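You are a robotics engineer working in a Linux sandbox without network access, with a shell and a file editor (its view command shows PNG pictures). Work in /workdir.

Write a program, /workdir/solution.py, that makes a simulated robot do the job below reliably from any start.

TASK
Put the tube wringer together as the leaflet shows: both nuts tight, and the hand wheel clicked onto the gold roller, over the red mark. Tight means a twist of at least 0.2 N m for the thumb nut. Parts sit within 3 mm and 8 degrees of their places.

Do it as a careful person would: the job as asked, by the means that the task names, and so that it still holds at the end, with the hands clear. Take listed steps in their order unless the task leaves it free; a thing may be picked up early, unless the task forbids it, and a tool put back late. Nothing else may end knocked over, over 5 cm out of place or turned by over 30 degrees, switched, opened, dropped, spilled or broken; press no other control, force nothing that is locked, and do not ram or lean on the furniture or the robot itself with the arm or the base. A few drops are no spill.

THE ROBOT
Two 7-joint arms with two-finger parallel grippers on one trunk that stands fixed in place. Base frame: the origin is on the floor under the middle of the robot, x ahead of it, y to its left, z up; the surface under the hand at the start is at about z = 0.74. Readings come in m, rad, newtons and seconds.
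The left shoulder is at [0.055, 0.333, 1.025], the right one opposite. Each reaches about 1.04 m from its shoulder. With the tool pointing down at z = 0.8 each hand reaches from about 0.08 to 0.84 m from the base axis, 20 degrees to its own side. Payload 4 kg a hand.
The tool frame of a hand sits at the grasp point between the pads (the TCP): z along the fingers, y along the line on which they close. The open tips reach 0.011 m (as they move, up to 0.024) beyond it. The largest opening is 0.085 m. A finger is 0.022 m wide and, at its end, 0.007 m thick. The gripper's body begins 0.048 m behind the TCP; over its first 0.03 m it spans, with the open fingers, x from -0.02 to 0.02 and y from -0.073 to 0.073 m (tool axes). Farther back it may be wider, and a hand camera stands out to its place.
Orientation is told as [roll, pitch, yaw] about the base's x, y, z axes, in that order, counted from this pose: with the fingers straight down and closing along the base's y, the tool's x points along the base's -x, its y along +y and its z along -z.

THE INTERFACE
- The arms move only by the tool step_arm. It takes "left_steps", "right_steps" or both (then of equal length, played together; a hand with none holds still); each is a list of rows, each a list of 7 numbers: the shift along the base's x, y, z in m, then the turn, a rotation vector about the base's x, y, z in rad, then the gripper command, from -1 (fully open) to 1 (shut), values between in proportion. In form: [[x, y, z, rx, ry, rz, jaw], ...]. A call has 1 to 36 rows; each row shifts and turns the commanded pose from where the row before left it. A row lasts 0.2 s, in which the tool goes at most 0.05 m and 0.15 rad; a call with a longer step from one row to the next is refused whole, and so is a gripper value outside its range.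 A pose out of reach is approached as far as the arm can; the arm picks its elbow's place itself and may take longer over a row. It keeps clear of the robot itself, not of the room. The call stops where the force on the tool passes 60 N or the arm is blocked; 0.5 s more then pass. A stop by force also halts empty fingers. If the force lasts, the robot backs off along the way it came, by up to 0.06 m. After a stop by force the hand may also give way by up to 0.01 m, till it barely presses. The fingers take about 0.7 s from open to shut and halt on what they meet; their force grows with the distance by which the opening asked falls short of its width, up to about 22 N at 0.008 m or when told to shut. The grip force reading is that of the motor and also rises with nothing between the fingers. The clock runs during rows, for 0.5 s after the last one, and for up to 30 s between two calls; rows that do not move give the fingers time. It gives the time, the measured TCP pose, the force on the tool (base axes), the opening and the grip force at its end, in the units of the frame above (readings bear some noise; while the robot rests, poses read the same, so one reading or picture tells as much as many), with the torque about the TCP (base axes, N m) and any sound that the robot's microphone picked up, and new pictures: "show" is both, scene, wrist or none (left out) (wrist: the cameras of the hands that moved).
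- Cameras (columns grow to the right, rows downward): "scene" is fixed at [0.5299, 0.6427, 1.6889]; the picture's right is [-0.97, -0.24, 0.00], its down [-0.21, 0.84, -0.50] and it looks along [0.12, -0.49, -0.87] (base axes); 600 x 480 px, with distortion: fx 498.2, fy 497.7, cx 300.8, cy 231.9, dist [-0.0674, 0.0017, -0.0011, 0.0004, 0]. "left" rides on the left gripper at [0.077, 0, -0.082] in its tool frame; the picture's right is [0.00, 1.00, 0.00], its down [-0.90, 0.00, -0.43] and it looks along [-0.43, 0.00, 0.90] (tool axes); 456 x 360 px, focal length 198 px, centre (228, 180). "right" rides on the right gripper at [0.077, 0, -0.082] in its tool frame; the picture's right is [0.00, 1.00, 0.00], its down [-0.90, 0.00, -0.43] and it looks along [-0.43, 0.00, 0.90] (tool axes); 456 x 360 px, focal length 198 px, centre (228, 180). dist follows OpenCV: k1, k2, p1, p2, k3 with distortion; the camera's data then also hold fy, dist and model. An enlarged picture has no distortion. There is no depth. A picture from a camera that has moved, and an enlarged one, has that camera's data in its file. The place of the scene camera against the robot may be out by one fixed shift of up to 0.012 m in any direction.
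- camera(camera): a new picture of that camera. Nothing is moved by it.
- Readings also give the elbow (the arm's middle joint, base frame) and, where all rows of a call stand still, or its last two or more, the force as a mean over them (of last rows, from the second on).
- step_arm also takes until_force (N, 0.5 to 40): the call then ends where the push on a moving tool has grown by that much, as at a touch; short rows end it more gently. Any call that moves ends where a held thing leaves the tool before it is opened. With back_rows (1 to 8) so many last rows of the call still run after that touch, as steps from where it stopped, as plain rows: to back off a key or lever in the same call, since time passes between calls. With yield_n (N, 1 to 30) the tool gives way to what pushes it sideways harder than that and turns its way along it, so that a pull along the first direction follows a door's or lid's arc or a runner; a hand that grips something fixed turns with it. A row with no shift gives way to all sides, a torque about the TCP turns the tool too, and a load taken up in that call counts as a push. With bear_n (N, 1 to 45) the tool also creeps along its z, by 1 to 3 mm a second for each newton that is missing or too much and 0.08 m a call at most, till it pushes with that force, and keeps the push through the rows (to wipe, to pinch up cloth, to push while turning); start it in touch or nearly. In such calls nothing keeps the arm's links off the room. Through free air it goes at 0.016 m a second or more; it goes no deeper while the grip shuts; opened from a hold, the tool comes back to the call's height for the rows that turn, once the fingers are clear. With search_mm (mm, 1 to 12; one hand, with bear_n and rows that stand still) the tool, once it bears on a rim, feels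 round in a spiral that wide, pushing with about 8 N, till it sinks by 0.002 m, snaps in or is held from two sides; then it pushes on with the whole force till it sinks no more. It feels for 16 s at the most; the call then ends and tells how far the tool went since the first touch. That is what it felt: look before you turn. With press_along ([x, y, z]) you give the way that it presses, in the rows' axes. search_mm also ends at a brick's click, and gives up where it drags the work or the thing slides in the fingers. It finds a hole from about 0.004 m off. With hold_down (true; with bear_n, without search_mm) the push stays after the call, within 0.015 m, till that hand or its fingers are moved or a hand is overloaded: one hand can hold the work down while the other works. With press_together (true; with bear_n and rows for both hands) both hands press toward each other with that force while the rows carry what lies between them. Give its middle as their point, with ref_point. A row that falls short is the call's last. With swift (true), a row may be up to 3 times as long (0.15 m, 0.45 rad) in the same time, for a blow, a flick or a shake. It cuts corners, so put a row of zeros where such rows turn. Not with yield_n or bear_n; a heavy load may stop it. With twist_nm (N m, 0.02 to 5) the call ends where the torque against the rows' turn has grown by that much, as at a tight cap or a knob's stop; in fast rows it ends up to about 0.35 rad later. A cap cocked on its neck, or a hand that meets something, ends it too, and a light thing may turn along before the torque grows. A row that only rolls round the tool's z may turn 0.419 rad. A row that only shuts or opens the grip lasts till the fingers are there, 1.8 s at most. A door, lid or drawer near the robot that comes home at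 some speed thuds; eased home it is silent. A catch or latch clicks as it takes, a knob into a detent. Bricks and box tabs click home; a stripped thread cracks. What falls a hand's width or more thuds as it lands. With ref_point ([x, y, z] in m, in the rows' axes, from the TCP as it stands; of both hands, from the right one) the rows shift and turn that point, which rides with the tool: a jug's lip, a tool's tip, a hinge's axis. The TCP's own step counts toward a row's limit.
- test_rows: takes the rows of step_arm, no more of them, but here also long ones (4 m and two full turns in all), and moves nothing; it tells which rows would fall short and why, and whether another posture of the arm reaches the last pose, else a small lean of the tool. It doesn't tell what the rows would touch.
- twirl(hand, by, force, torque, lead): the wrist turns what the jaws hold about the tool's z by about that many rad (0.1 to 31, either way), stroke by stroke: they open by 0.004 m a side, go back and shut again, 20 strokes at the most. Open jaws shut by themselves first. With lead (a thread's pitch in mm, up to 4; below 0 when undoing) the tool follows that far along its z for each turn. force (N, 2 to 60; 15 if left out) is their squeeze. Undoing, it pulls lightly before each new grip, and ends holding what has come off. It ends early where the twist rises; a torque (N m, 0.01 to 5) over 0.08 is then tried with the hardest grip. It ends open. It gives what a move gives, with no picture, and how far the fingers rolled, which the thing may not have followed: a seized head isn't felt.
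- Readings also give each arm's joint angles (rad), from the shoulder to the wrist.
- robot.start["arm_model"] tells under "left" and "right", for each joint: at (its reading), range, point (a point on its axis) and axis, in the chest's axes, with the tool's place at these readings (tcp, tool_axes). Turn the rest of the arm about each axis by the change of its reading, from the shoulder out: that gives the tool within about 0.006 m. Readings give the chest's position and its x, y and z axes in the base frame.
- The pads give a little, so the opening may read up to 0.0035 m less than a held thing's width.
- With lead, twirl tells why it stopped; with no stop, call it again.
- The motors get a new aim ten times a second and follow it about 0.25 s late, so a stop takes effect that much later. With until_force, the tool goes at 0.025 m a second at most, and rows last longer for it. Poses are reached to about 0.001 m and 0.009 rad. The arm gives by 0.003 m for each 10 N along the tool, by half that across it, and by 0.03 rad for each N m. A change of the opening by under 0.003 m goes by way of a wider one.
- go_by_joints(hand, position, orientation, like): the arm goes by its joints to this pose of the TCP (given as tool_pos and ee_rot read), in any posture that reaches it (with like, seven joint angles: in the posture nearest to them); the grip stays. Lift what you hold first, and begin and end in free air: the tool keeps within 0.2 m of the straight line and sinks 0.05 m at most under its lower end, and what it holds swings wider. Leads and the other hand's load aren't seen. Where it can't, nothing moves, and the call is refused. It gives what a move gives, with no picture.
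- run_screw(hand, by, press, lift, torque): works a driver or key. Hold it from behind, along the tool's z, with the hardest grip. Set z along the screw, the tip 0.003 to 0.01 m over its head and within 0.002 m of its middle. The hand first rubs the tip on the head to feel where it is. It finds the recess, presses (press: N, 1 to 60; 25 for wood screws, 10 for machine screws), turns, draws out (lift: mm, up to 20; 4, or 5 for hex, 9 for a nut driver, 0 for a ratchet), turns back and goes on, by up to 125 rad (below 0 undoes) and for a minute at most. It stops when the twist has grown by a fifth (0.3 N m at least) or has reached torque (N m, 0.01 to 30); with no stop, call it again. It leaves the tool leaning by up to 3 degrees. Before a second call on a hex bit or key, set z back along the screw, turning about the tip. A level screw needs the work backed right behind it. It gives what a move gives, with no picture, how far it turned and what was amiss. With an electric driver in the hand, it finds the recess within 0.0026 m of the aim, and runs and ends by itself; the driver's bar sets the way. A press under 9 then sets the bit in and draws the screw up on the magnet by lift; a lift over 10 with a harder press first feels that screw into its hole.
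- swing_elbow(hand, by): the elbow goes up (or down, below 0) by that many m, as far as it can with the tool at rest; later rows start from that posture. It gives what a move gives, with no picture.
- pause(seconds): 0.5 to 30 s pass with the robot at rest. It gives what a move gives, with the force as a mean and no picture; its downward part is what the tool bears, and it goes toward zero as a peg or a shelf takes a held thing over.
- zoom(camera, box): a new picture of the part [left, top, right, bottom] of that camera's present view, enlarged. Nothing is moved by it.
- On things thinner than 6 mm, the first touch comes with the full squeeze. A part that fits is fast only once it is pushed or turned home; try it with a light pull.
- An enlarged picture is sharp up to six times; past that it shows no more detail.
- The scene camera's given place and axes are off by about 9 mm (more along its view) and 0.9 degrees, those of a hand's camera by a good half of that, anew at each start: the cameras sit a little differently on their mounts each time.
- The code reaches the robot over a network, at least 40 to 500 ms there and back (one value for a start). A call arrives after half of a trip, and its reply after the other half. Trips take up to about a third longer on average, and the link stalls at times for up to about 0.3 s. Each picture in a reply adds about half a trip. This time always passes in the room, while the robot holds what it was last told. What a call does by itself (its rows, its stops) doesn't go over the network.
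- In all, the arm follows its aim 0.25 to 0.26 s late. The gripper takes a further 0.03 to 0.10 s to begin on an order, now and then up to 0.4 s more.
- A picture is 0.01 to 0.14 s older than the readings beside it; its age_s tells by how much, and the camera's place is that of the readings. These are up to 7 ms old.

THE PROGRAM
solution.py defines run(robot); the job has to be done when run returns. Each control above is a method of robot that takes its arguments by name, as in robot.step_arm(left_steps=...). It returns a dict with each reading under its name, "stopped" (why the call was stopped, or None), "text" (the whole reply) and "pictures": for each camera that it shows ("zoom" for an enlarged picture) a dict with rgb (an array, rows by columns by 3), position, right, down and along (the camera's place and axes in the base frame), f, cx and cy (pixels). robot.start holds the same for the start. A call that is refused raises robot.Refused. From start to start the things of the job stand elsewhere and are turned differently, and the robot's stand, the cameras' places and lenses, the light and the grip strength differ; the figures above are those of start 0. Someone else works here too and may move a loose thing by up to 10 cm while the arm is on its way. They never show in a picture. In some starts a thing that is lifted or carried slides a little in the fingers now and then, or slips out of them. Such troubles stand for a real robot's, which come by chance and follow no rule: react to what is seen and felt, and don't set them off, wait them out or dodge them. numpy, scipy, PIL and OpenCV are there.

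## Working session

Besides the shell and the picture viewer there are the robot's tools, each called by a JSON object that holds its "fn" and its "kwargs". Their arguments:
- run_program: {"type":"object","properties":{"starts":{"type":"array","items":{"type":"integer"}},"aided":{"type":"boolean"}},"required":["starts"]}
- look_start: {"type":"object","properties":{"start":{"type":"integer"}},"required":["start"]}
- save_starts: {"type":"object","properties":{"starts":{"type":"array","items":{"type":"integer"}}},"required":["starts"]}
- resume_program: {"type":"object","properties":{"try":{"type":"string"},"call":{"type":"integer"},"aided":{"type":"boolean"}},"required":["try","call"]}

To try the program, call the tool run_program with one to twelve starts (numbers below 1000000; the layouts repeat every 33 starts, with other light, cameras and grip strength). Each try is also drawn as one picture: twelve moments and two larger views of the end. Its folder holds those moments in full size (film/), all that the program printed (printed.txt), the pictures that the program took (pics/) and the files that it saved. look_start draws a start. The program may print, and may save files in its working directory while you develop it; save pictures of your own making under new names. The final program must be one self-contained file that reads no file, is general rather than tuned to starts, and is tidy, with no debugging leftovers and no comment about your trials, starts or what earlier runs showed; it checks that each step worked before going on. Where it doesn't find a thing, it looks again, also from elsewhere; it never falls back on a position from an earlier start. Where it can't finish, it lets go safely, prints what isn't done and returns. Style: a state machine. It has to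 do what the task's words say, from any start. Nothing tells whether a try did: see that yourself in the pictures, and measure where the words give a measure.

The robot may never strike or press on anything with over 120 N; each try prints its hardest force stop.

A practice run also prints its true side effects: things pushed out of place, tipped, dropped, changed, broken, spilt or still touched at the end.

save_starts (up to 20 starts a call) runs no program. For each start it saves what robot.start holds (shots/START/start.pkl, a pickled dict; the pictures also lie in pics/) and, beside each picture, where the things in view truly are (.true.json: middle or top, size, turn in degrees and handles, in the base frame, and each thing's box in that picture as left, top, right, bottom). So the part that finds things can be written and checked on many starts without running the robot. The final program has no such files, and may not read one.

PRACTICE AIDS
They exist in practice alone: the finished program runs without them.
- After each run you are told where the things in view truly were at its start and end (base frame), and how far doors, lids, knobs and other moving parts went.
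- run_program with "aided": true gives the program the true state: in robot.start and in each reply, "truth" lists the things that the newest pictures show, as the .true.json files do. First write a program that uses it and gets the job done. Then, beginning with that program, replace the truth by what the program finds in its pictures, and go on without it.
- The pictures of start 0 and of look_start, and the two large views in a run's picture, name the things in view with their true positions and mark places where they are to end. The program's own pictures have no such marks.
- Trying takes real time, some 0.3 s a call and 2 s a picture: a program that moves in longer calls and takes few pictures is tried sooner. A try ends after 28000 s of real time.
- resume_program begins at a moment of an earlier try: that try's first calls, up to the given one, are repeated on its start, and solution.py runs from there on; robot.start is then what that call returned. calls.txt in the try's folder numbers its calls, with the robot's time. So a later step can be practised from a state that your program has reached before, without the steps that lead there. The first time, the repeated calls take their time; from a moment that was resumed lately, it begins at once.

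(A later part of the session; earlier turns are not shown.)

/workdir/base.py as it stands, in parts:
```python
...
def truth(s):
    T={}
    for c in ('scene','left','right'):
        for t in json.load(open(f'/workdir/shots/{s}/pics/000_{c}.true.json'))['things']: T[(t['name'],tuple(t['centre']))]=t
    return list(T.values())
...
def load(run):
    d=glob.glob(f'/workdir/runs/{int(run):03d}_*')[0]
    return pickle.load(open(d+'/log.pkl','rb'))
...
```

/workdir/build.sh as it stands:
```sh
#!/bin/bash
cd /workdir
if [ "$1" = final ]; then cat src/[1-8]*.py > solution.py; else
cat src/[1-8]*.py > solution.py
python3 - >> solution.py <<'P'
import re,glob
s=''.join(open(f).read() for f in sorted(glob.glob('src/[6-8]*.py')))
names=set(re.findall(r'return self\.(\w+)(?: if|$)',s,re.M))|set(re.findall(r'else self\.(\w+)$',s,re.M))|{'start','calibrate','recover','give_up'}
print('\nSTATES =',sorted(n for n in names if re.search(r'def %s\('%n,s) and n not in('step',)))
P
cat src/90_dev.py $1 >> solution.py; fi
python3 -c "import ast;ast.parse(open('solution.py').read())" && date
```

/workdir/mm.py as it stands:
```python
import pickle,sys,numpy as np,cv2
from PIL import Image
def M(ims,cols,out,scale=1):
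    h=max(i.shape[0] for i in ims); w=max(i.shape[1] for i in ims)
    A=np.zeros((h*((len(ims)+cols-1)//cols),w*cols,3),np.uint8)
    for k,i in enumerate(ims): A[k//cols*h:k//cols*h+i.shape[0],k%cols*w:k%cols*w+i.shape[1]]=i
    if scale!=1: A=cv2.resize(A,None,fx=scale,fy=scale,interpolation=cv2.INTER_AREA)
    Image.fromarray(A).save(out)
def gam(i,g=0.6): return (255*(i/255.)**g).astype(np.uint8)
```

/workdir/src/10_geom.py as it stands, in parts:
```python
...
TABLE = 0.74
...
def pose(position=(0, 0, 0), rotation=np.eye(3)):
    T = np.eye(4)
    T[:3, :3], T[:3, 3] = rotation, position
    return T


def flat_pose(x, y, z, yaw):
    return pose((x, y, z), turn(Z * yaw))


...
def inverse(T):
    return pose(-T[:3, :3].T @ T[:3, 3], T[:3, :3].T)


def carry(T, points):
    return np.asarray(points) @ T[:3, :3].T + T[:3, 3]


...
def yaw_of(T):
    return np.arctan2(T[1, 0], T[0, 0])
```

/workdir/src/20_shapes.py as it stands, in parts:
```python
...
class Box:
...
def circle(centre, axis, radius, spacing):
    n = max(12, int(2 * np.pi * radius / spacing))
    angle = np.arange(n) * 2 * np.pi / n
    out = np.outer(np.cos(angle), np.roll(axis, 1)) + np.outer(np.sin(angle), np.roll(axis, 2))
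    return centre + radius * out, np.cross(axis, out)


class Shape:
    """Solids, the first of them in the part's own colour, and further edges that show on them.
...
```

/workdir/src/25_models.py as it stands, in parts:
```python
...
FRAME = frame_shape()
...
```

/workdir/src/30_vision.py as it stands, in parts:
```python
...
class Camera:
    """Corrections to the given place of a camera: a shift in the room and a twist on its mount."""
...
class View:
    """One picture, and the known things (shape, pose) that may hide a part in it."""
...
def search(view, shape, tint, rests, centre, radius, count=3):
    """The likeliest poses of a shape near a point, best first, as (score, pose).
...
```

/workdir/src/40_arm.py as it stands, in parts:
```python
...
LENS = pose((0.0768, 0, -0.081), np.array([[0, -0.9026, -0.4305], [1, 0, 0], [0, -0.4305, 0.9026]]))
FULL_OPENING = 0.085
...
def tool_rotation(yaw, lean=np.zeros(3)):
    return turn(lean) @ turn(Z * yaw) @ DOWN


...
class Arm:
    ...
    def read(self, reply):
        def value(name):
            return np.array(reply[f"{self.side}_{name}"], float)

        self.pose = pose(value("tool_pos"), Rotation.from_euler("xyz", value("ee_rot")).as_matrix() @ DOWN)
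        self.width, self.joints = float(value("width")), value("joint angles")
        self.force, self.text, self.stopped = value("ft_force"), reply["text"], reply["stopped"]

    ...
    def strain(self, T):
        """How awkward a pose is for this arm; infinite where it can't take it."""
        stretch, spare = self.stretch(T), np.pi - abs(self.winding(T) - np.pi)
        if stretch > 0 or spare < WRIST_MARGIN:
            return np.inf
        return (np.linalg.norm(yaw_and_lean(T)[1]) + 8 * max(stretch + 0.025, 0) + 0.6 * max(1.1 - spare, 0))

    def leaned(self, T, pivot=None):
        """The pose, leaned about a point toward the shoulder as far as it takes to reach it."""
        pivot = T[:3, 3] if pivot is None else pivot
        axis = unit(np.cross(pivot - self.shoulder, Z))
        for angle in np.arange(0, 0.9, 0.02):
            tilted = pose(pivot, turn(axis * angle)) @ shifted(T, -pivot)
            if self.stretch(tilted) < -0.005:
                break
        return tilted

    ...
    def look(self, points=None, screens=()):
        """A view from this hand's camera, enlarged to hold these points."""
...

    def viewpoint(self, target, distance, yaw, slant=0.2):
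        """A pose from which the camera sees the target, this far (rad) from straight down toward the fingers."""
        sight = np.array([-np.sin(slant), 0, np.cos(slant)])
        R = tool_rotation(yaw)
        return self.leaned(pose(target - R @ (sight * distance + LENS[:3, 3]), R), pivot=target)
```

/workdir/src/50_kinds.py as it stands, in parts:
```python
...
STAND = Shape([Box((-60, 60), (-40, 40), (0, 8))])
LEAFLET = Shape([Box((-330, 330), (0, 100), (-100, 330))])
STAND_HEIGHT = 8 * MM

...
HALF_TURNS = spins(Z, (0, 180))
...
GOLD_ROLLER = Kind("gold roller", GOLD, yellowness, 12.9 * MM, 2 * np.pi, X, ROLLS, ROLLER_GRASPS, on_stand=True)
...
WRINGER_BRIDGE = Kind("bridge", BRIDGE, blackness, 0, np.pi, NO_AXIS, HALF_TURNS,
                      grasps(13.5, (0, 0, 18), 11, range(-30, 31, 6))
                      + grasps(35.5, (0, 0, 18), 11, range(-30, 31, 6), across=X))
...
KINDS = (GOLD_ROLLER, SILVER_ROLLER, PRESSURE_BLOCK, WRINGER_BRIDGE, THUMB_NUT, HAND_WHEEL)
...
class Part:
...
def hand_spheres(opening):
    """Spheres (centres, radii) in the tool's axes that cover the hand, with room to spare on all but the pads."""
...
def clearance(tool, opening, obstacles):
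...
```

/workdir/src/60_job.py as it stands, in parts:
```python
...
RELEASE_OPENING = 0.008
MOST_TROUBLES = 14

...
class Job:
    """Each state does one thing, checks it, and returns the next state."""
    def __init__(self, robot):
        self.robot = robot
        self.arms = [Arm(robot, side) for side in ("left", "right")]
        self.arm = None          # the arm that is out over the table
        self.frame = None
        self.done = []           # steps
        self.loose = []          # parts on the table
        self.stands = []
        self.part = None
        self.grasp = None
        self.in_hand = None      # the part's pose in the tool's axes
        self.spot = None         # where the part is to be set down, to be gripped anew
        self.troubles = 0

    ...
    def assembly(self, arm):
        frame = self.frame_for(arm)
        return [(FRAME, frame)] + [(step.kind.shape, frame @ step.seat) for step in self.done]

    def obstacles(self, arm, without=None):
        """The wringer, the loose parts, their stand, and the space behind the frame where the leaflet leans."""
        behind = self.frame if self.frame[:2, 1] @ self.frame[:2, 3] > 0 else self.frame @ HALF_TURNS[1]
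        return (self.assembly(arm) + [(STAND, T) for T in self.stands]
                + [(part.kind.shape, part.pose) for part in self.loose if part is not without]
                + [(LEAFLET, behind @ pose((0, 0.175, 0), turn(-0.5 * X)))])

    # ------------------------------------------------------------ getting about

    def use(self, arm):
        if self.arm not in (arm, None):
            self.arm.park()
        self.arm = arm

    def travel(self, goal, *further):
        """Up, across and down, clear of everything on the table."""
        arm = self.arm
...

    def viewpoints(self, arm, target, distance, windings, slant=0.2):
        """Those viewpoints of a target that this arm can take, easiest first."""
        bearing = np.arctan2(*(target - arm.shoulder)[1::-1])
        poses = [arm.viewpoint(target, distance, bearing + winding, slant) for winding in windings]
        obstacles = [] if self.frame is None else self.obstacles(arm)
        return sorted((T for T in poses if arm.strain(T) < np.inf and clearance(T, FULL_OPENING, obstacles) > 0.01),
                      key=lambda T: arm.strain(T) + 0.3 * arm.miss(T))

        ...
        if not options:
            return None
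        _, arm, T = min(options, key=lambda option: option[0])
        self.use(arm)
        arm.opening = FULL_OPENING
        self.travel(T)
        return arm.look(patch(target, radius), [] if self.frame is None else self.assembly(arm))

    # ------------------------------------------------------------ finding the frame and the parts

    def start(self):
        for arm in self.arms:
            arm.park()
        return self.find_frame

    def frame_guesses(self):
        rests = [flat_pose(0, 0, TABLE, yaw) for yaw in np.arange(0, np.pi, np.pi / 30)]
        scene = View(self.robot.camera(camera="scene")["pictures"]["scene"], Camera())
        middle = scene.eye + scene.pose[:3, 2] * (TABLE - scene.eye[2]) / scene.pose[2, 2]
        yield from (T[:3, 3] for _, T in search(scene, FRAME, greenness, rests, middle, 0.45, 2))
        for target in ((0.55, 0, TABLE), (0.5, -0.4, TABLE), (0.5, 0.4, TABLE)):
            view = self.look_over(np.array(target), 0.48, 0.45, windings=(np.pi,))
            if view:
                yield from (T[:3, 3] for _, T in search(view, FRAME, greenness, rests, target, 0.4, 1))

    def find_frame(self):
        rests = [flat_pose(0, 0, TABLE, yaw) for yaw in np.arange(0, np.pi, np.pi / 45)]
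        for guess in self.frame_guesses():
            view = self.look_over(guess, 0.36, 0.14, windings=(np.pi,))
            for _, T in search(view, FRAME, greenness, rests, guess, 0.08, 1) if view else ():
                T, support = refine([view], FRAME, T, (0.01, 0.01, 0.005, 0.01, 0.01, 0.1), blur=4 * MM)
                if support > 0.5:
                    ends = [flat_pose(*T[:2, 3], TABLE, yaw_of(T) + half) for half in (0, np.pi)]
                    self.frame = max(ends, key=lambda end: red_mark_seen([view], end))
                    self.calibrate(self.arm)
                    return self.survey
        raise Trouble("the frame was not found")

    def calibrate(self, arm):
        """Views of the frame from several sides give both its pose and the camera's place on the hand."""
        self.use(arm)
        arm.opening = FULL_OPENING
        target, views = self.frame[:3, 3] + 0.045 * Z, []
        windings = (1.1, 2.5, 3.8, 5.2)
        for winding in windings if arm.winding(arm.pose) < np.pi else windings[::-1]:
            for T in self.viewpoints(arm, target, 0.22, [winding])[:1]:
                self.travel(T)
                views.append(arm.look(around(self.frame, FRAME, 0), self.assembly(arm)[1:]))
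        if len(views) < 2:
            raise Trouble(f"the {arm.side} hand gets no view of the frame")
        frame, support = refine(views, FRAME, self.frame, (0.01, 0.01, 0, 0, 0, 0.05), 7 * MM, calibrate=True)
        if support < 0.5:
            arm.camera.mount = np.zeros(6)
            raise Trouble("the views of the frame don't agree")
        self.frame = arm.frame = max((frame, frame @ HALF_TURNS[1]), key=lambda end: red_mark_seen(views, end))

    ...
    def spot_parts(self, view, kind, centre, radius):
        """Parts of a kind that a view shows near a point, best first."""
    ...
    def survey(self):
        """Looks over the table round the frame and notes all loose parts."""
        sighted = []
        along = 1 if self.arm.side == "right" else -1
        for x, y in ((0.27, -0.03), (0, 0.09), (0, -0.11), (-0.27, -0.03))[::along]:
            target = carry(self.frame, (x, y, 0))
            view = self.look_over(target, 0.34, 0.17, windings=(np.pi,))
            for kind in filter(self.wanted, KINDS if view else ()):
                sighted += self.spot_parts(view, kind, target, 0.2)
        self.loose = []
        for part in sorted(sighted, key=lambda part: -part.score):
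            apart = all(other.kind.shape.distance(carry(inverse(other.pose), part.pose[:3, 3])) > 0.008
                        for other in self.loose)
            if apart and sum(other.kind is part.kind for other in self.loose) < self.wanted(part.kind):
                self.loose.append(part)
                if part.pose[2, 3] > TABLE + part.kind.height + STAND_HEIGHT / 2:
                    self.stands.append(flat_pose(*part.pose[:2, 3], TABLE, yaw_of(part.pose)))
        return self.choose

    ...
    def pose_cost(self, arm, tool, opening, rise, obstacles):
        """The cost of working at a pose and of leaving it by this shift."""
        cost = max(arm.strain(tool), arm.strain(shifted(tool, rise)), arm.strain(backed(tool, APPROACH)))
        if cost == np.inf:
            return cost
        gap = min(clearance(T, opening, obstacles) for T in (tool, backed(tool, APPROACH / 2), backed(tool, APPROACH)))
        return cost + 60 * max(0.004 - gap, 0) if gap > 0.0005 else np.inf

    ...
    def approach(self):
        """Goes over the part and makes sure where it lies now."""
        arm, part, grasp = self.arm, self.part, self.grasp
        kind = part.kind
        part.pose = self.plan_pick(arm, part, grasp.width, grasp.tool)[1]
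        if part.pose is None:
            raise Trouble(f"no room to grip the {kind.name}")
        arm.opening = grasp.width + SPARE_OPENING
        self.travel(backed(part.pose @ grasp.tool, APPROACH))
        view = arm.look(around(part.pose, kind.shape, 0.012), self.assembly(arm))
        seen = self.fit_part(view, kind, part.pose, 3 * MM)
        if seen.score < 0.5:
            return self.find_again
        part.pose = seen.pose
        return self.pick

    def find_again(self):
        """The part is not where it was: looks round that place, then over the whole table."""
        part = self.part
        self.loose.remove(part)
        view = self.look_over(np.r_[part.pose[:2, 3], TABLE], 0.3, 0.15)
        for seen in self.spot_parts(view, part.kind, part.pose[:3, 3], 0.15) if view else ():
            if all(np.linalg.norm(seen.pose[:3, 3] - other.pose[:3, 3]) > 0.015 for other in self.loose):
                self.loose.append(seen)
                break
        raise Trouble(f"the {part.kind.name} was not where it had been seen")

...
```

View /workdir/tmp/a.png

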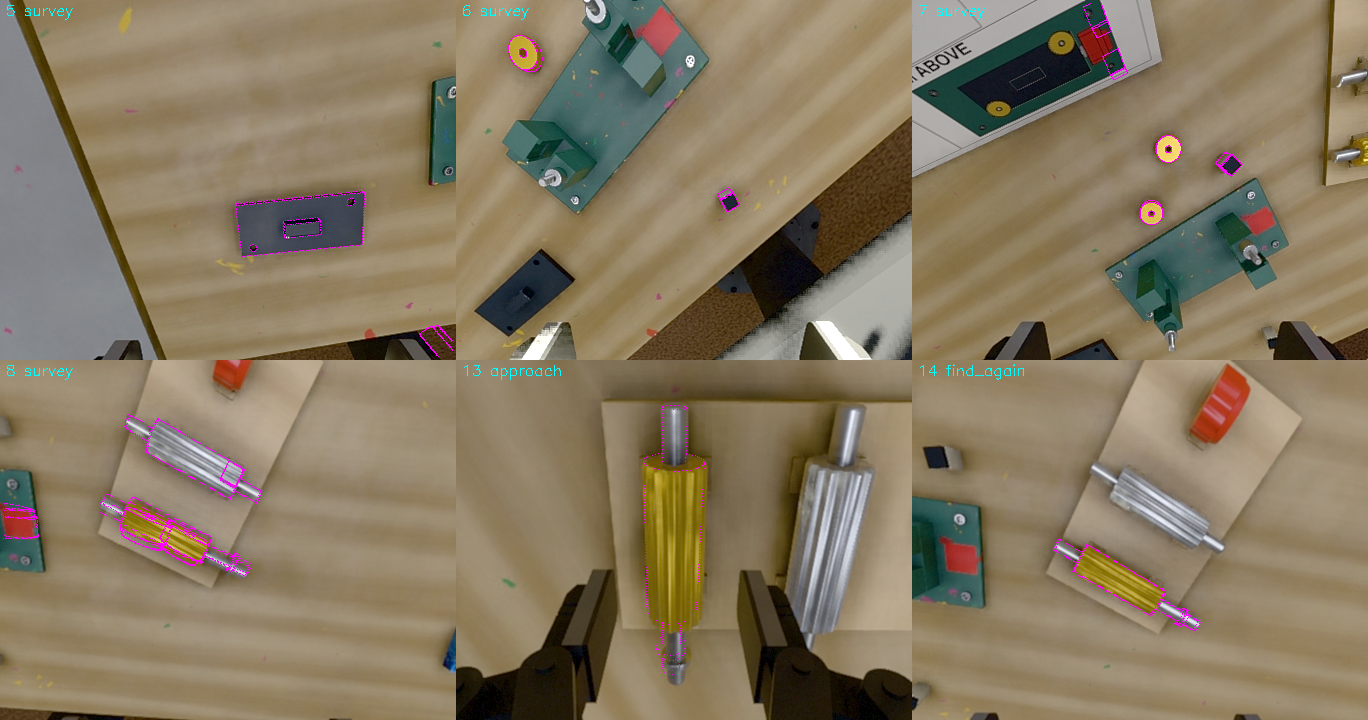

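```bash
cd /workdir; cat > t3.py <<'E'
from base import *
import collections
rests=[flat_pose(0,0,TABLE,a) for a in np.arange(0,np.pi,np.pi/30)]
F=pickle.load(open('tmp/frames.pkl','rb')); R=collections.defaultdict(list)
for s in range(20):
    st=pickle.load(open(f'shots/{s}/start.pkl','rb'))
    v=View(st['pictures']['right' if s not in(0,11) else 'left'],Camera())
    r=search(v,FRAME,greenness,[flat_pose(0,0,TABLE,yaw_of(F[s]))],F[s][:3,3],0.05,1)
    T=r[0][1]@flat_pose(0,0,0,np.pi)
    for t in truth(s): R[t['name']].append(carry(inverse(T),t['centre']))
for k,v in R.items(): print(k,len(v),np.min(v,0)[:2],np.max(v,0)[:2])
E
python3 t3.py | grep -v swatch
```

```text
gold roller 20 [ 0.177 -0.136] [0.312 0.009]
silver roller 20 [ 0.1835 -0.074 ] [0.284 0.075]
pressure block 40 [-0.338 -0.208] [0.162  0.2265]
wringer bridge 20 [-0.3235 -0.133 ] [0.0105 0.197 ]
hand wheel 20 [ 0.1515 -0.011 ] [0.298 0.148]
thumb nut 40 [-0.3085 -0.1719] [0.0885 0.1945]
blue painting 2 [ 0.576 -0.087] [ 0.5865 -0.0815]
roller rest 14 [ 0.1815 -0.07  ] [0.279  0.0715]
tube wringer leaflet 2 [-0.129   0.2865] [-0.     0.339]
green painting 1 [0.5865 0.043 ] [0.5865 0.043 ]
```

```bash
cd /workdir; python3 - <<'E'
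s=open('src/60_job.py').read()
a=s.index('    def obstacles(self'); b=s.index('    # ------------------------------------------------------------ getting about')
s=s[:a]+'''    def obstacles(self, arm, without=None):
        return (self.assembly(arm) + [(STAND, T) for T in self.stands]
                + [(part.kind.shape, part.pose) for part in self.loose if part is not without])

    def facing(self):
        """The frame's pose with its y pointing away from the robot."""
        return self.frame if self.frame[:2, 1] @ self.frame[:2, 3] > 0 else self.frame @ HALF_TURNS[1]

    def crowding(self, tool):
        """How far the hand reaches into the space behind the frame, where the leaflet leans."""
        centres, radii = hand_spheres(FULL_OPENING)
        _, y, z = carry(inverse(self.facing()) @ tool, centres).T
        depth = np.minimum(0.87 * (y - LEAFLET_FOOT) - 0.5 * z, LEAFLET_HEIGHT - z) + radii
        return max(depth[radii > 0.02].max(), 0)

'''+s[b:]
s=s.replace("MOST_TROUBLES = 14","LEAFLET_FOOT, LEAFLET_HEIGHT = 0.16, 0.28\nMOST_TROUBLES = 14")
a=s.index('    def viewpoints(self'); b=s.index('    # ------------------------------------------------------------ finding the frame')
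s=s[:a]+'''    def viewpoint(self, arm, target, distance, yaw):
        """A pose for viewing a target, leaned back till it is clear of things, as (cost, pose)."""
        for lean in np.arange(0, 0.8, 0.1):
            T = arm.viewpoint(target, distance, yaw, lean)
            if self.frame is None or (clearance(T, FULL_OPENING, self.obstacles(arm)) > 0.01 and not self.crowding(T)):
                return arm.strain(T), T
        return np.inf, None

    def look_over(self, target, distance, radius, yaws):
        """A view of the table round a point, with whichever hand gets there more easily."""
        options = [(*self.viewpoint(arm, target, distance, yaw), arm) for arm in self.arms for yaw in yaws]
        cost, T, arm = min(options, key=lambda option: option[0] + 0.3 * (option[2] is not self.arm))
        if cost == np.inf:
            return None
        self.use(arm)
        arm.opening = FULL_OPENING
        self.travel(T)
        ring = circle(target, Z, radius, 1)[0]
        return arm.look(ring, [] if self.frame is None else self.assembly(arm))

'''+s[b:]
s=s.replace("0.48, 0.45, windings=(np.pi,))","0.48, 0.45, [np.pi])").replace("0.36, 0.14, windings=(np.pi,))","0.36, 0.14, [np.pi])")
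s=s.replace('''            for T in self.viewpoints(arm, target, 0.22, [winding])[:1]:
''','''            cost, T = self.viewpoint(arm, target, 0.22, np.arctan2(*(target - arm.shoulder)[1::-1]) + winding)
            if cost < np.inf:
''')
a=s.index('        sighted = []\n'); b=s.index('        self.loose = []\n        for part in sorted')
s=s[:a]+'''        sighted, facing = [], self.facing()
        for x, y in SURVEY_POINTS[::1 if self.arm.side == "right" else -1]:
            target = carry(facing, (x, y, 0))
            view = self.look_over(target, 0.38, 0.16, [yaw_of(facing) - np.pi / 2])
            for kind in filter(self.wanted, KINDS if view else ()):
                sighted += self.spot_parts(view, kind, target, 0.2)
'''+s[b:]
s=s.replace("MOST_TROUBLES = 14","SURVEY_POINTS = ((0.25, -0.09), (0.25, 0.1), (0, 0.12), (0, -0.12), (-0.25, -0.11), (-0.25, 0.12))\nMOST_TROUBLES = 14")
s=s.replace("return cost + 60 * max(0.004 - gap, 0) if gap","return cost + 60 * max(0.004 - gap, 0) + 15 * self.crowding(tool) if gap")
s=s.replace("self.look_over(np.r_[part.pose[:2, 3], TABLE], 0.3, 0.15)","self.look_over(np.r_[part.pose[:2, 3], TABLE], 0.34, 0.16, [np.pi])")
s=s.replace("if seen.score < 0.5:","if seen.score < 0.4:")
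open('src/60_job.py','w').write(s)
s=open('src/50_kinds.py').read()
s=s.replace("LEAFLET = Shape([Box((-330, 330), (0, 100), (-100, 330))])\n","")
open('src/50_kinds.py','w').write(s)
s=open('src/40_arm.py').read()
s=s.replace('''    def leaned(self, T, pivot=None):
        """The pose, leaned about a point toward the shoulder as far as it takes to reach it."""''','''    def leaned(self, T, pivot=None, least=0.0):
        """The pose, leaned about a point toward the shoulder as far as it takes to reach it."""''').replace("np.arange(0, 0.9, 0.02)","np.arange(least, 0.9, 0.02)")
a=s.index('    def viewpoint(self')
s=s[:a]+'''    def viewpoint(self, target, distance, yaw, lean):
        """A pose from which the camera sees the target in the part of its picture that the fingers leave free."""
        sight = np.array([-np.sin(0.15), 0, np.cos(0.15)])
        R = tool_rotation(yaw)
        return self.leaned(pose(target - R @ (sight * distance + LENS[:3, 3]), R), target, lean)
'''
open('src/40_arm.py','w').write(s)
E
cat > src/95_truth.py <<'E'

# dev: coarse places from the truth
_survey = Job.survey
def survey(self):
    self.now = 'survey'
    sp = Job.spot_parts; Job.spot_parts = lambda *a: []
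    _survey(self); Job.spot_parts = sp
    T = [t for t in self.robot.start['truth']]
    yaw = np.radians(next(t['yaw'] for t in T if t['name'] == 'silver roller') - 97.6)
    for t in T:
        k = next((k for k in KINDS if k.name in t['name']), None)
        if k is None: continue
        P = flat_pose(*t['centre'], yaw if k.on_stand else np.radians(t['yaw']))
        if k is GOLD_ROLLER: P = P @ pose((-0.011, 0, 0))
        if k is WRINGER_BRIDGE: P[2, 3] = TABLE
        self.loose.append(Part(k, P, 1))
        if k.on_stand: self.stands.append(flat_pose(*P[:2, 3], TABLE, yaw))
    return self.choose
Job.survey = survey
E
./build.sh src/95_truth.py
```

```text
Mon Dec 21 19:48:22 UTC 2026
```

{"fn": "run_program", "kwargs": {"starts": [1], "aided": true}}

```text
start 1: the program ran to its end; ended at 259 s after 142 calls; force stops 0; side effects: wring block2 is still touched; picture: runs/007_start1/film.png
truly, at the start (base frame, m): gold roller middle [0.515, -0.259, 0.761], turned 16.0 degrees; silver roller middle [0.579, -0.273, 0.761], turned -14.0 degrees; pressure block middle [0.591, -0.105, 0.755], turned -169.0 degrees; pressure block middle [0.368, -0.053, 0.755], turned -20.0 degrees; wringer bridge middle [0.458, 0.206, 0.752], turned -96.0 degrees; hand wheel middle [0.647, -0.3, 0.769], turned 158.0 degrees; thumb nut middle [0.591, -0.013, 0.747], turned 9.0 degrees; thumb nut middle [0.635, -0.062, 0.747], turned -5.0 degrees; roller rest middle [0.584, -0.274, 0.746], turned -112.0 degrees
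truly, at the end (base frame, m): gold roller middle [0.516, -0.037, 0.775], turned 0.0 degrees; silver roller middle [0.516, -0.026, 0.801], turned -1.0 degrees; pressure block middle [0.516, 0.026, 0.821], turned 180.0 degrees; pressure block middle [0.516, -0.077, 0.835], turned 180.0 degrees; wringer bridge middle [0.458, 0.206, 0.752], turned -96.0 degrees; hand wheel middle [0.647, -0.3, 0.769], turned 158.0 degrees; thumb nut middle [0.591, -0.013, 0.747], turned 9.0 degrees; thumb nut middle [0.635, -0.062, 0.747], turned -5.0 degrees; roller rest middle [0.584, -0.274, 0.746], turned -112.0 degrees; tube wringer leaflet middle [0.838, 0.09, 0.873], turned -102.0 degrees; crimson swatch middle [0.504, 0.627, 0.75], turned -96.0 degrees; navy swatch middle [0.573, 0.628, 0.75], turned -96.0 degrees; orange swatch middle [0.635, 0.626, 0.75], turned -94.0 degrees
lies on the row's line, as far along as the tool got
    feel [ 0.9  -0.36 18.08] -> [-0.48 -1.36 -0.22] F [-3.1 -1.1  0.3]
insert t=198 cpu=0.1 
choose t=198 cpu=0.6 pressure block right cost 0.17 lean 6 spot None
    fit#21 BLOCK s=0.71 (0.3674,-0.0536,0.7550,-20.4) d=[-0.33 -0.76  0.  ] [ 0.    0.   -0.38] 
approach t=205 cpu=0.2 
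    feel [-1.97  0.81 27.82] -> [-0.17 -0.19  1.12] F [-1.3  0.6 -0.3]
pick t=213 cpu=0.0 w 0.014 q [ 0.2   0.82 -0.94  1.98  1.04  0.9   1.04]
    fit#22 BLOCK s=0.67 (0.5148,-0.0735,0.8435,179.7) d=[ 0.62 -0.63  0.18] [ 0.   -3.45  0.04] 
carry_over t=219 cpu=0.1 w 0.014 q [ 0.26  0.78 -0.41  1.35  0.24  1.17 -0.69]
     > 224s F [-1.4 -0.1  0.5] T [-0.04, 0.01, 0.0] w 0.014 stopped in row 4 (right hand): the force on the tool changed by as much as was asked; the commanded pose now lies on the row's line, as far along as the tool got
    feel [ 0.28  0.13 17.49] -> [ 0.18 -0.63 14.19] F [-1.4 -0.1  0.5]
     > 230s F [-1.  -0.6  0.1] T [0.01, 0.02, -0.01] w 0.014 stopped in row 5 (right hand): the force on the tool changed by as much as was asked; the commanded pose now lies on the row's line, as far along as the tool got
    feel [ 0.19  0.22 17.88] -> [ 0.25 -0.64 14.28] F [-1.  -0.6  0.1]
     > 234s F [-2.4 -0.3 -0.4] T [0.01, 0.12, 0.03] w 0.014 stopped in row 5 (right hand): the force on the tool changed by as much as was asked; the commanded pose now lies on the row's line, as far along as the tool got
    feel [ 0.18  0.01 17.48] -> [-0.26 -0.84 13.89] F [-2.4 -0.3 -0.4]
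     > 244s F [0.  0.3 1. ] T [-0.02, 0.03, -0.03] w 0.014 stopped in row 5 (right hand): the force on the tool changed by as much as was asked; the commanded pose now lies on the row's line, as far along as the tool got
    feel [-0.29 -0.05 18.08] -> [-0.55 -0.68 13.88] F [0.  0.3 1. ]
     > 249s F [-2.7  0.5  1.2] T [0.01, 0.08, 0.01] w 0.014 stopped in row 4 (right hand): the force on the tool changed by as much as was asked; the commanded pose now lies on the row's line, as far along as the tool got
    feel [ 0.14 -0.33 17.49] -> [ 0.04 -0.55 13.99] F [-2.7  0.5  1.2]
     > 259s F [-0.3  0.4  1.5] T [0.03, 0.02, -0.03] w 0.014 stopped in row 5 (right hand): the force on the tool changed by as much as was asked; the commanded pose now lies on the row's line, as far along as the tool got
    feel [ 0.38 -0.88 17.48] -> [ 0.05 -0.69 14.08] F [-0.3  0.4  1.5]
insert t=259 cpu=0.2 
Trouble: the pressure block does not go in
recover t=259 cpu=0.0
```

```bash
cd /workdir && ls && wc -l src/* && cat build.sh && cat src/10_geom.py src/20_shapes.py src/25_models.py
```

```text
base.py
build.sh
devlib.py
devvis.py
exp.py
fitframe.py
fitparts.py
mm.py
mont.py
pics
runs
shots
solution.py
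src
start0
sv.py
t1.py
t2.py
t3.py
tmp
tri.py
   60 src/10_geom.py
  129 src/20_shapes.py
   74 src/25_models.py
  198 src/30_vision.py
  192 src/40_arm.py
  116 src/50_kinds.py
  466 src/60_job.py
   63 src/90_dev.py
   19 src/95_truth.py
 1317 total
#!/bin/bash
cd /workdir
if [ "$1" = final ]; then cat src/[1-8]*.py > solution.py; else
cat src/[1-8]*.py > solution.py
python3 - >> solution.py <<'P'
import re,glob
s=''.join(open(f).read() for f in sorted(glob.glob('src/[6-8]*.py')))
names=set(re.findall(r'return self\.(\w+)(?: if|$)',s,re.M))|set(re.findall(r'else self\.(\w+)$',s,re.M))|{'start','calibrate','recover','give_up'}
print('\nSTATES =',sorted(n for n in names if re.search(r'def %s\('%n,s) and n not in('step',)))
P
cat src/90_dev.py $1 >> solution.py; fi
python3 -c "import ast;ast.parse(open('solution.py').read())" && date
import functools
import itertools
from dataclasses import dataclass
from typing import Callable

import cv2
import numpy as np
from scipy.spatial.transform import Rotation

MM = 0.001
TABLE = 0.74
X, Y, Z = np.eye(3)


# ---------------------------------------------------------------- geometry

def unit(v):
    return v / np.maximum(np.linalg.norm(v, axis=-1, keepdims=True), 1e-12)


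def wrap(angle, period=2 * np.pi):
    return (angle + period / 2) % period - period / 2


def turn(vector):
    return Rotation.from_rotvec(vector).as_matrix()


def turn_vector(matrix):
    return Rotation.from_matrix(matrix).as_rotvec()


def pose(position=(0, 0, 0), rotation=np.eye(3)):
    T = np.eye(4)
    T[:3, :3], T[:3, 3] = rotation, position
    return T


def flat_pose(x, y, z, yaw):
    return pose((x, y, z), turn(Z * yaw))


def twist(v):
    return pose(v[:3], turn(v[3:]))


def inverse(T):
    return pose(-T[:3, :3].T @ T[:3, 3], T[:3, :3].T)


def carry(T, points):
    return np.asarray(points) @ T[:3, :3].T + T[:3, 3]


def shifted(T, shift):
    return pose(T[:3, 3] + shift, T[:3, :3])


def yaw_of(T):
    return np.arctan2(T[1, 0], T[0, 0])


# ---------------------------------------------------------------- shapes (sizes in mm)

class Box:
    def __init__(self, x, y, z, drawn=True):
        self.low, self.high = np.sort(np.array([x, y, z], float), axis=1).T * MM
        self.drawn = drawn

    def distance(self, P):
        d = np.maximum(self.low - P, P - self.high)
        return np.linalg.norm(np.maximum(d, 0), axis=-1) + np.minimum(d.max(axis=-1), 0)

    def hides(self, P, eye, skin):
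        ray = eye - P + 1e-12
        a, b = (self.low + skin - P) / ray, (self.high - skin - P) / ray
        return np.maximum(np.minimum(a, b).max(axis=1), 0) < np.minimum(np.maximum(a, b).min(axis=1), 1)

    def corners(self):
        return np.array(list(itertools.product(*zip(self.low, self.high))))

    def edges(self, spacing):
        for k in range(3):
            for u, v in itertools.product((self.low, self.high), repeat=2):
                a = self.low.copy()
                a[k - 1], a[k - 2] = u[k - 1], v[k - 2]
                b = a.copy()
                b[k] = self.high[k]
                yield line(a, b, spacing)


class Rod:
    """A cylinder along one axis of its part."""

    def __init__(self, axis, span, radius, centre=(0, 0, 0), rims=(0, 1), drawn=True):
        self.axis, self.radius, self.centre = axis, radius * MM, np.array(centre, float) * MM
        self.span, self.rims, self.drawn = np.array(span, float) * MM, rims, drawn

    def split(self, P):
        along = (P - self.centre) @ self.axis
        return along, P - self.centre - along[..., None] * self.axis

    def distance(self, P):
        along, out = self.split(P)
        a = np.maximum(self.span[0] - along, along - self.span[1])
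        r = np.linalg.norm(out, axis=-1) - self.radius
        return np.hypot(np.maximum(a, 0), np.maximum(r, 0)) + np.minimum(np.maximum(a, r), 0)

    def hides(self, P, eye, skin):
        (h, p), (eye_h, eye_p) = self.split(P), self.split(eye)
        ray, rise = eye_p - p, eye_h - h + 1e-12
        aa, ab = (ray * ray).sum(1) + 1e-12, (ray * p).sum(1)
        root = ab * ab - aa * ((p * p).sum(1) - (self.radius - skin) ** 2)
        half = np.sqrt(np.maximum(root, 0))
        a, b = (self.span[0] + skin - h) / rise, (self.span[1] - skin - h) / rise
        enter = np.maximum(np.maximum((-ab - half) / aa, np.minimum(a, b)), 0)
        leave = np.minimum(np.minimum((-ab + half) / aa, np.maximum(a, b)), 1)
        return (root > 0) & (enter < leave)

    def corners(self):
        return np.vstack([circle(self.centre + self.axis * end, self.axis, self.radius, 1)[0] for end in self.span])

    def edges(self, spacing):
        for end in self.rims:
            yield circle(self.centre + self.axis * self.span[end], self.axis, self.radius, spacing)

    def flanks(self, eye, spacing):
        out = self.split(eye)[1]
        cos = min(self.radius / max(np.linalg.norm(out), 1e-9), 1)
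        for side in (-1, 1):
            foot = self.centre + self.radius * (
                cos * unit(out) + side * np.sqrt(1 - cos * cos) * np.cross(self.axis, unit(out)))
            yield line(foot + self.axis * self.span[0], foot + self.axis * self.span[1], spacing)


def line(a, b, spacing):
    n = max(1, int(np.linalg.norm(b - a) / spacing + 0.43))
    return a + np.outer((np.arange(n) + 0.5) / n, b - a), np.tile(unit(b - a), (n, 1))


def circle(centre, axis, radius, spacing):
    n = max(12, int(2 * np.pi * radius / spacing))
    angle = np.arange(n) * 2 * np.pi / n
    out = np.outer(np.cos(angle), np.roll(axis, 1)) + np.outer(np.sin(angle), np.roll(axis, 2))
    return centre + radius * out, np.cross(axis, out)


class Shape:
    """Solids, the first of them in the part's own colour, and further edges that show on them.

    circles are (centre, axis, radius), lines are (a, b); cell is the grain of a search for the shape.
    """

    def __init__(self, solids, circles=(), lines=(), cell=2.0):
        self.solids, self.cell, self.spacing = solids, cell * MM, 0.8 * cell * MM
        edges = []
        for solid in solids:
            for P, T in solid.edges(self.spacing) if solid.drawn else ():
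                keep = self.is_corner(P, T) if isinstance(solid, Box) else slice(None)
                edges.append((P[keep], T[keep]))
        edges += [circle(np.array(c) * MM, axis, r * MM, self.spacing) for c, axis, r in circles]
        edges += [line(np.array(a) * MM, np.array(b) * MM, self.spacing) for a, b in lines]
        self.edges = edges
        self.coloured = solids[0].corners()
        self.corners = np.vstack([solid.corners() for solid in solids])
        self.reach = np.linalg.norm(self.corners, axis=1).max()

    def is_corner(self, P, T):
        u, v = np.roll(T[0], 1) * 0.1 * MM, np.roll(T[0], 2) * 0.1 * MM
        return sum(self.distance(P + a * u + b * v) < 0 for a in (-1, 1) for b in (-1, 1)) % 2 == 1

    def distance(self, P):
        return np.min([solid.distance(P) for solid in self.solids], axis=0)

    def hides(self, P, eye, skin=0.05 * MM):
        return np.any([solid.hides(P, eye, skin) for solid in self.solids], axis=0)

    def all_edges(self, eye):
        edges = list(self.edges)
        for solid in self.solids:
            if isinstance(solid, Rod) and solid.drawn:
                edges += solid.flanks(eye, self.spacing)
        return np.vstack([P for P, _ in edges]), np.vstack([T for _, T in edges])

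    def outline(self, eye):
        """Points and directions of the edges that can be seen from the eye."""
        P, T = self.all_edges(eye)
        seen = ~self.hides(P, eye)
        return P[seen], T[seen]


# ---------------------------------------------------------------- the wringer and the gripper
# The frame's axes: x along the rollers toward the red mark, z up from the table.

SIDES = (-1, 1)
POST_X, STUD_Y = 51, 19


def rectangle(x, y, z):
    ring = [(x[0], y[0], z), (x[1], y[0], z), (x[1], y[1], z), (x[0], y[1], z)]
    return list(zip(ring, ring[1:] + ring[:1]))


def frame_shape():
    solids, circles = [Box((-99.6, 99.6), (-44.7, 44.7), (0, 8))], []
    for s in SIDES:
        post, stud = (40.1 * s, 61.9 * s), (POST_X * s, STUD_Y * s, 0)
        solids.append(Box(post, (-26.85, 26.85), (8, 30.4)))
        for t in SIDES:
            solids += [Box(post, (7.7 * t, 26.85 * t), (30.4, 82)), Box(post, (5.6 * t, 7.7 * t), (30.4, 80))]
            circles.append(((86 * s, 33 * t, 10.8), Z, 3.3))
        solids += [Rod(Z, (82, 96.5), 6.05, stud, rims=(1,)), Rod(Z, (96.5, 115), 2.85, stud, rims=(1,))]
    return Shape(solids, circles, rectangle((70, 98), (-12.2, 12.2), 8.2), cell=3.5)


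def roller_shape(long_end):
    collar = [Rod(X, (64.5, 68), 7.9)] if long_end > 70 else []
    return Shape([Rod(X, (-38.6, 38.6), 12.7), Rod(X, (-60.3, long_end), 4.95), *collar])


FRAME = frame_shape()
GOLD = roller_shape(82.3)
SILVER = roller_shape(60.3)
BLOCK = Shape([Box((-6.9, 6.9), (-6.9, 6.9), (10.5, 15)), Box((-6.9, 6.9), (-6.9, 6.9), (-15, 10.5))],
              lines=rectangle((-7, 7), (-7, 7), 10.5), cell=1.0)
BRIDGE = Shape([Box((-64, 64), (-27, 27), (0, 9)), Box((-17.7, 17.7), (-6.6, 6.6), (9, 25))],
               circles=[((POST_X * s, STUD_Y * s, 9), Z, 3.7) for s in SIDES])
NUT = Shape([Rod(Z, (-3, 7), 12.3), Rod(Z, (-7, -3), 7, rims=())], circles=[((0, 0, 7), Z, 3.25)], cell=1.0)
WHEEL = Shape([Rod(X, (-11, 5), 20.5), Rod(X, (5, 10.7), 18, rims=(1,))], circles=[((-11, 0, 0), X, 5.5)], cell=1.5)


def greenness(r, g, b):
    return 12 * np.clip((g - r) / (g + r + 20), -0.03, 0.1)


def redness(r, g, b):
    return 4 * (r - g) / (r + g + 20)


def yellowness(r, g, b):
    return 1.5 * np.log(np.maximum(np.minimum(r, g) - b, 0) + 15)


def greyness(r, g, b):
    return -np.log(np.maximum(r - b, 0) + 15)


def blackness(r, g, b):
    return 0.5 * (greyness(r, g, b) - np.log(r + 15))


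def tip_depth(width):
    """How far the finger tips reach beyond the TCP at this opening."""
    return np.sqrt(0.0572 ** 2 - (width / 2 - 0.005) ** 2) - 0.0323


def gripper_shape(width):
    gap, tip = width / 2 / MM, tip_depth(width) / MM
    solids = [Box((-20, 20), (-58 - 0.36 * gap, 58 + 0.36 * gap), (-78, -48), drawn=False)]
    for s in SIDES:
        solids += [Box((-11, 11), (s * gap, s * (gap + 7.2)), (tip - 38, tip), drawn=False),
                   Box((-19.5, 19.5), (s * gap * 0.8, s * (gap + 30)), (-48, min(tip - 40, -17)), drawn=False)]
    return Shape(solids)
```

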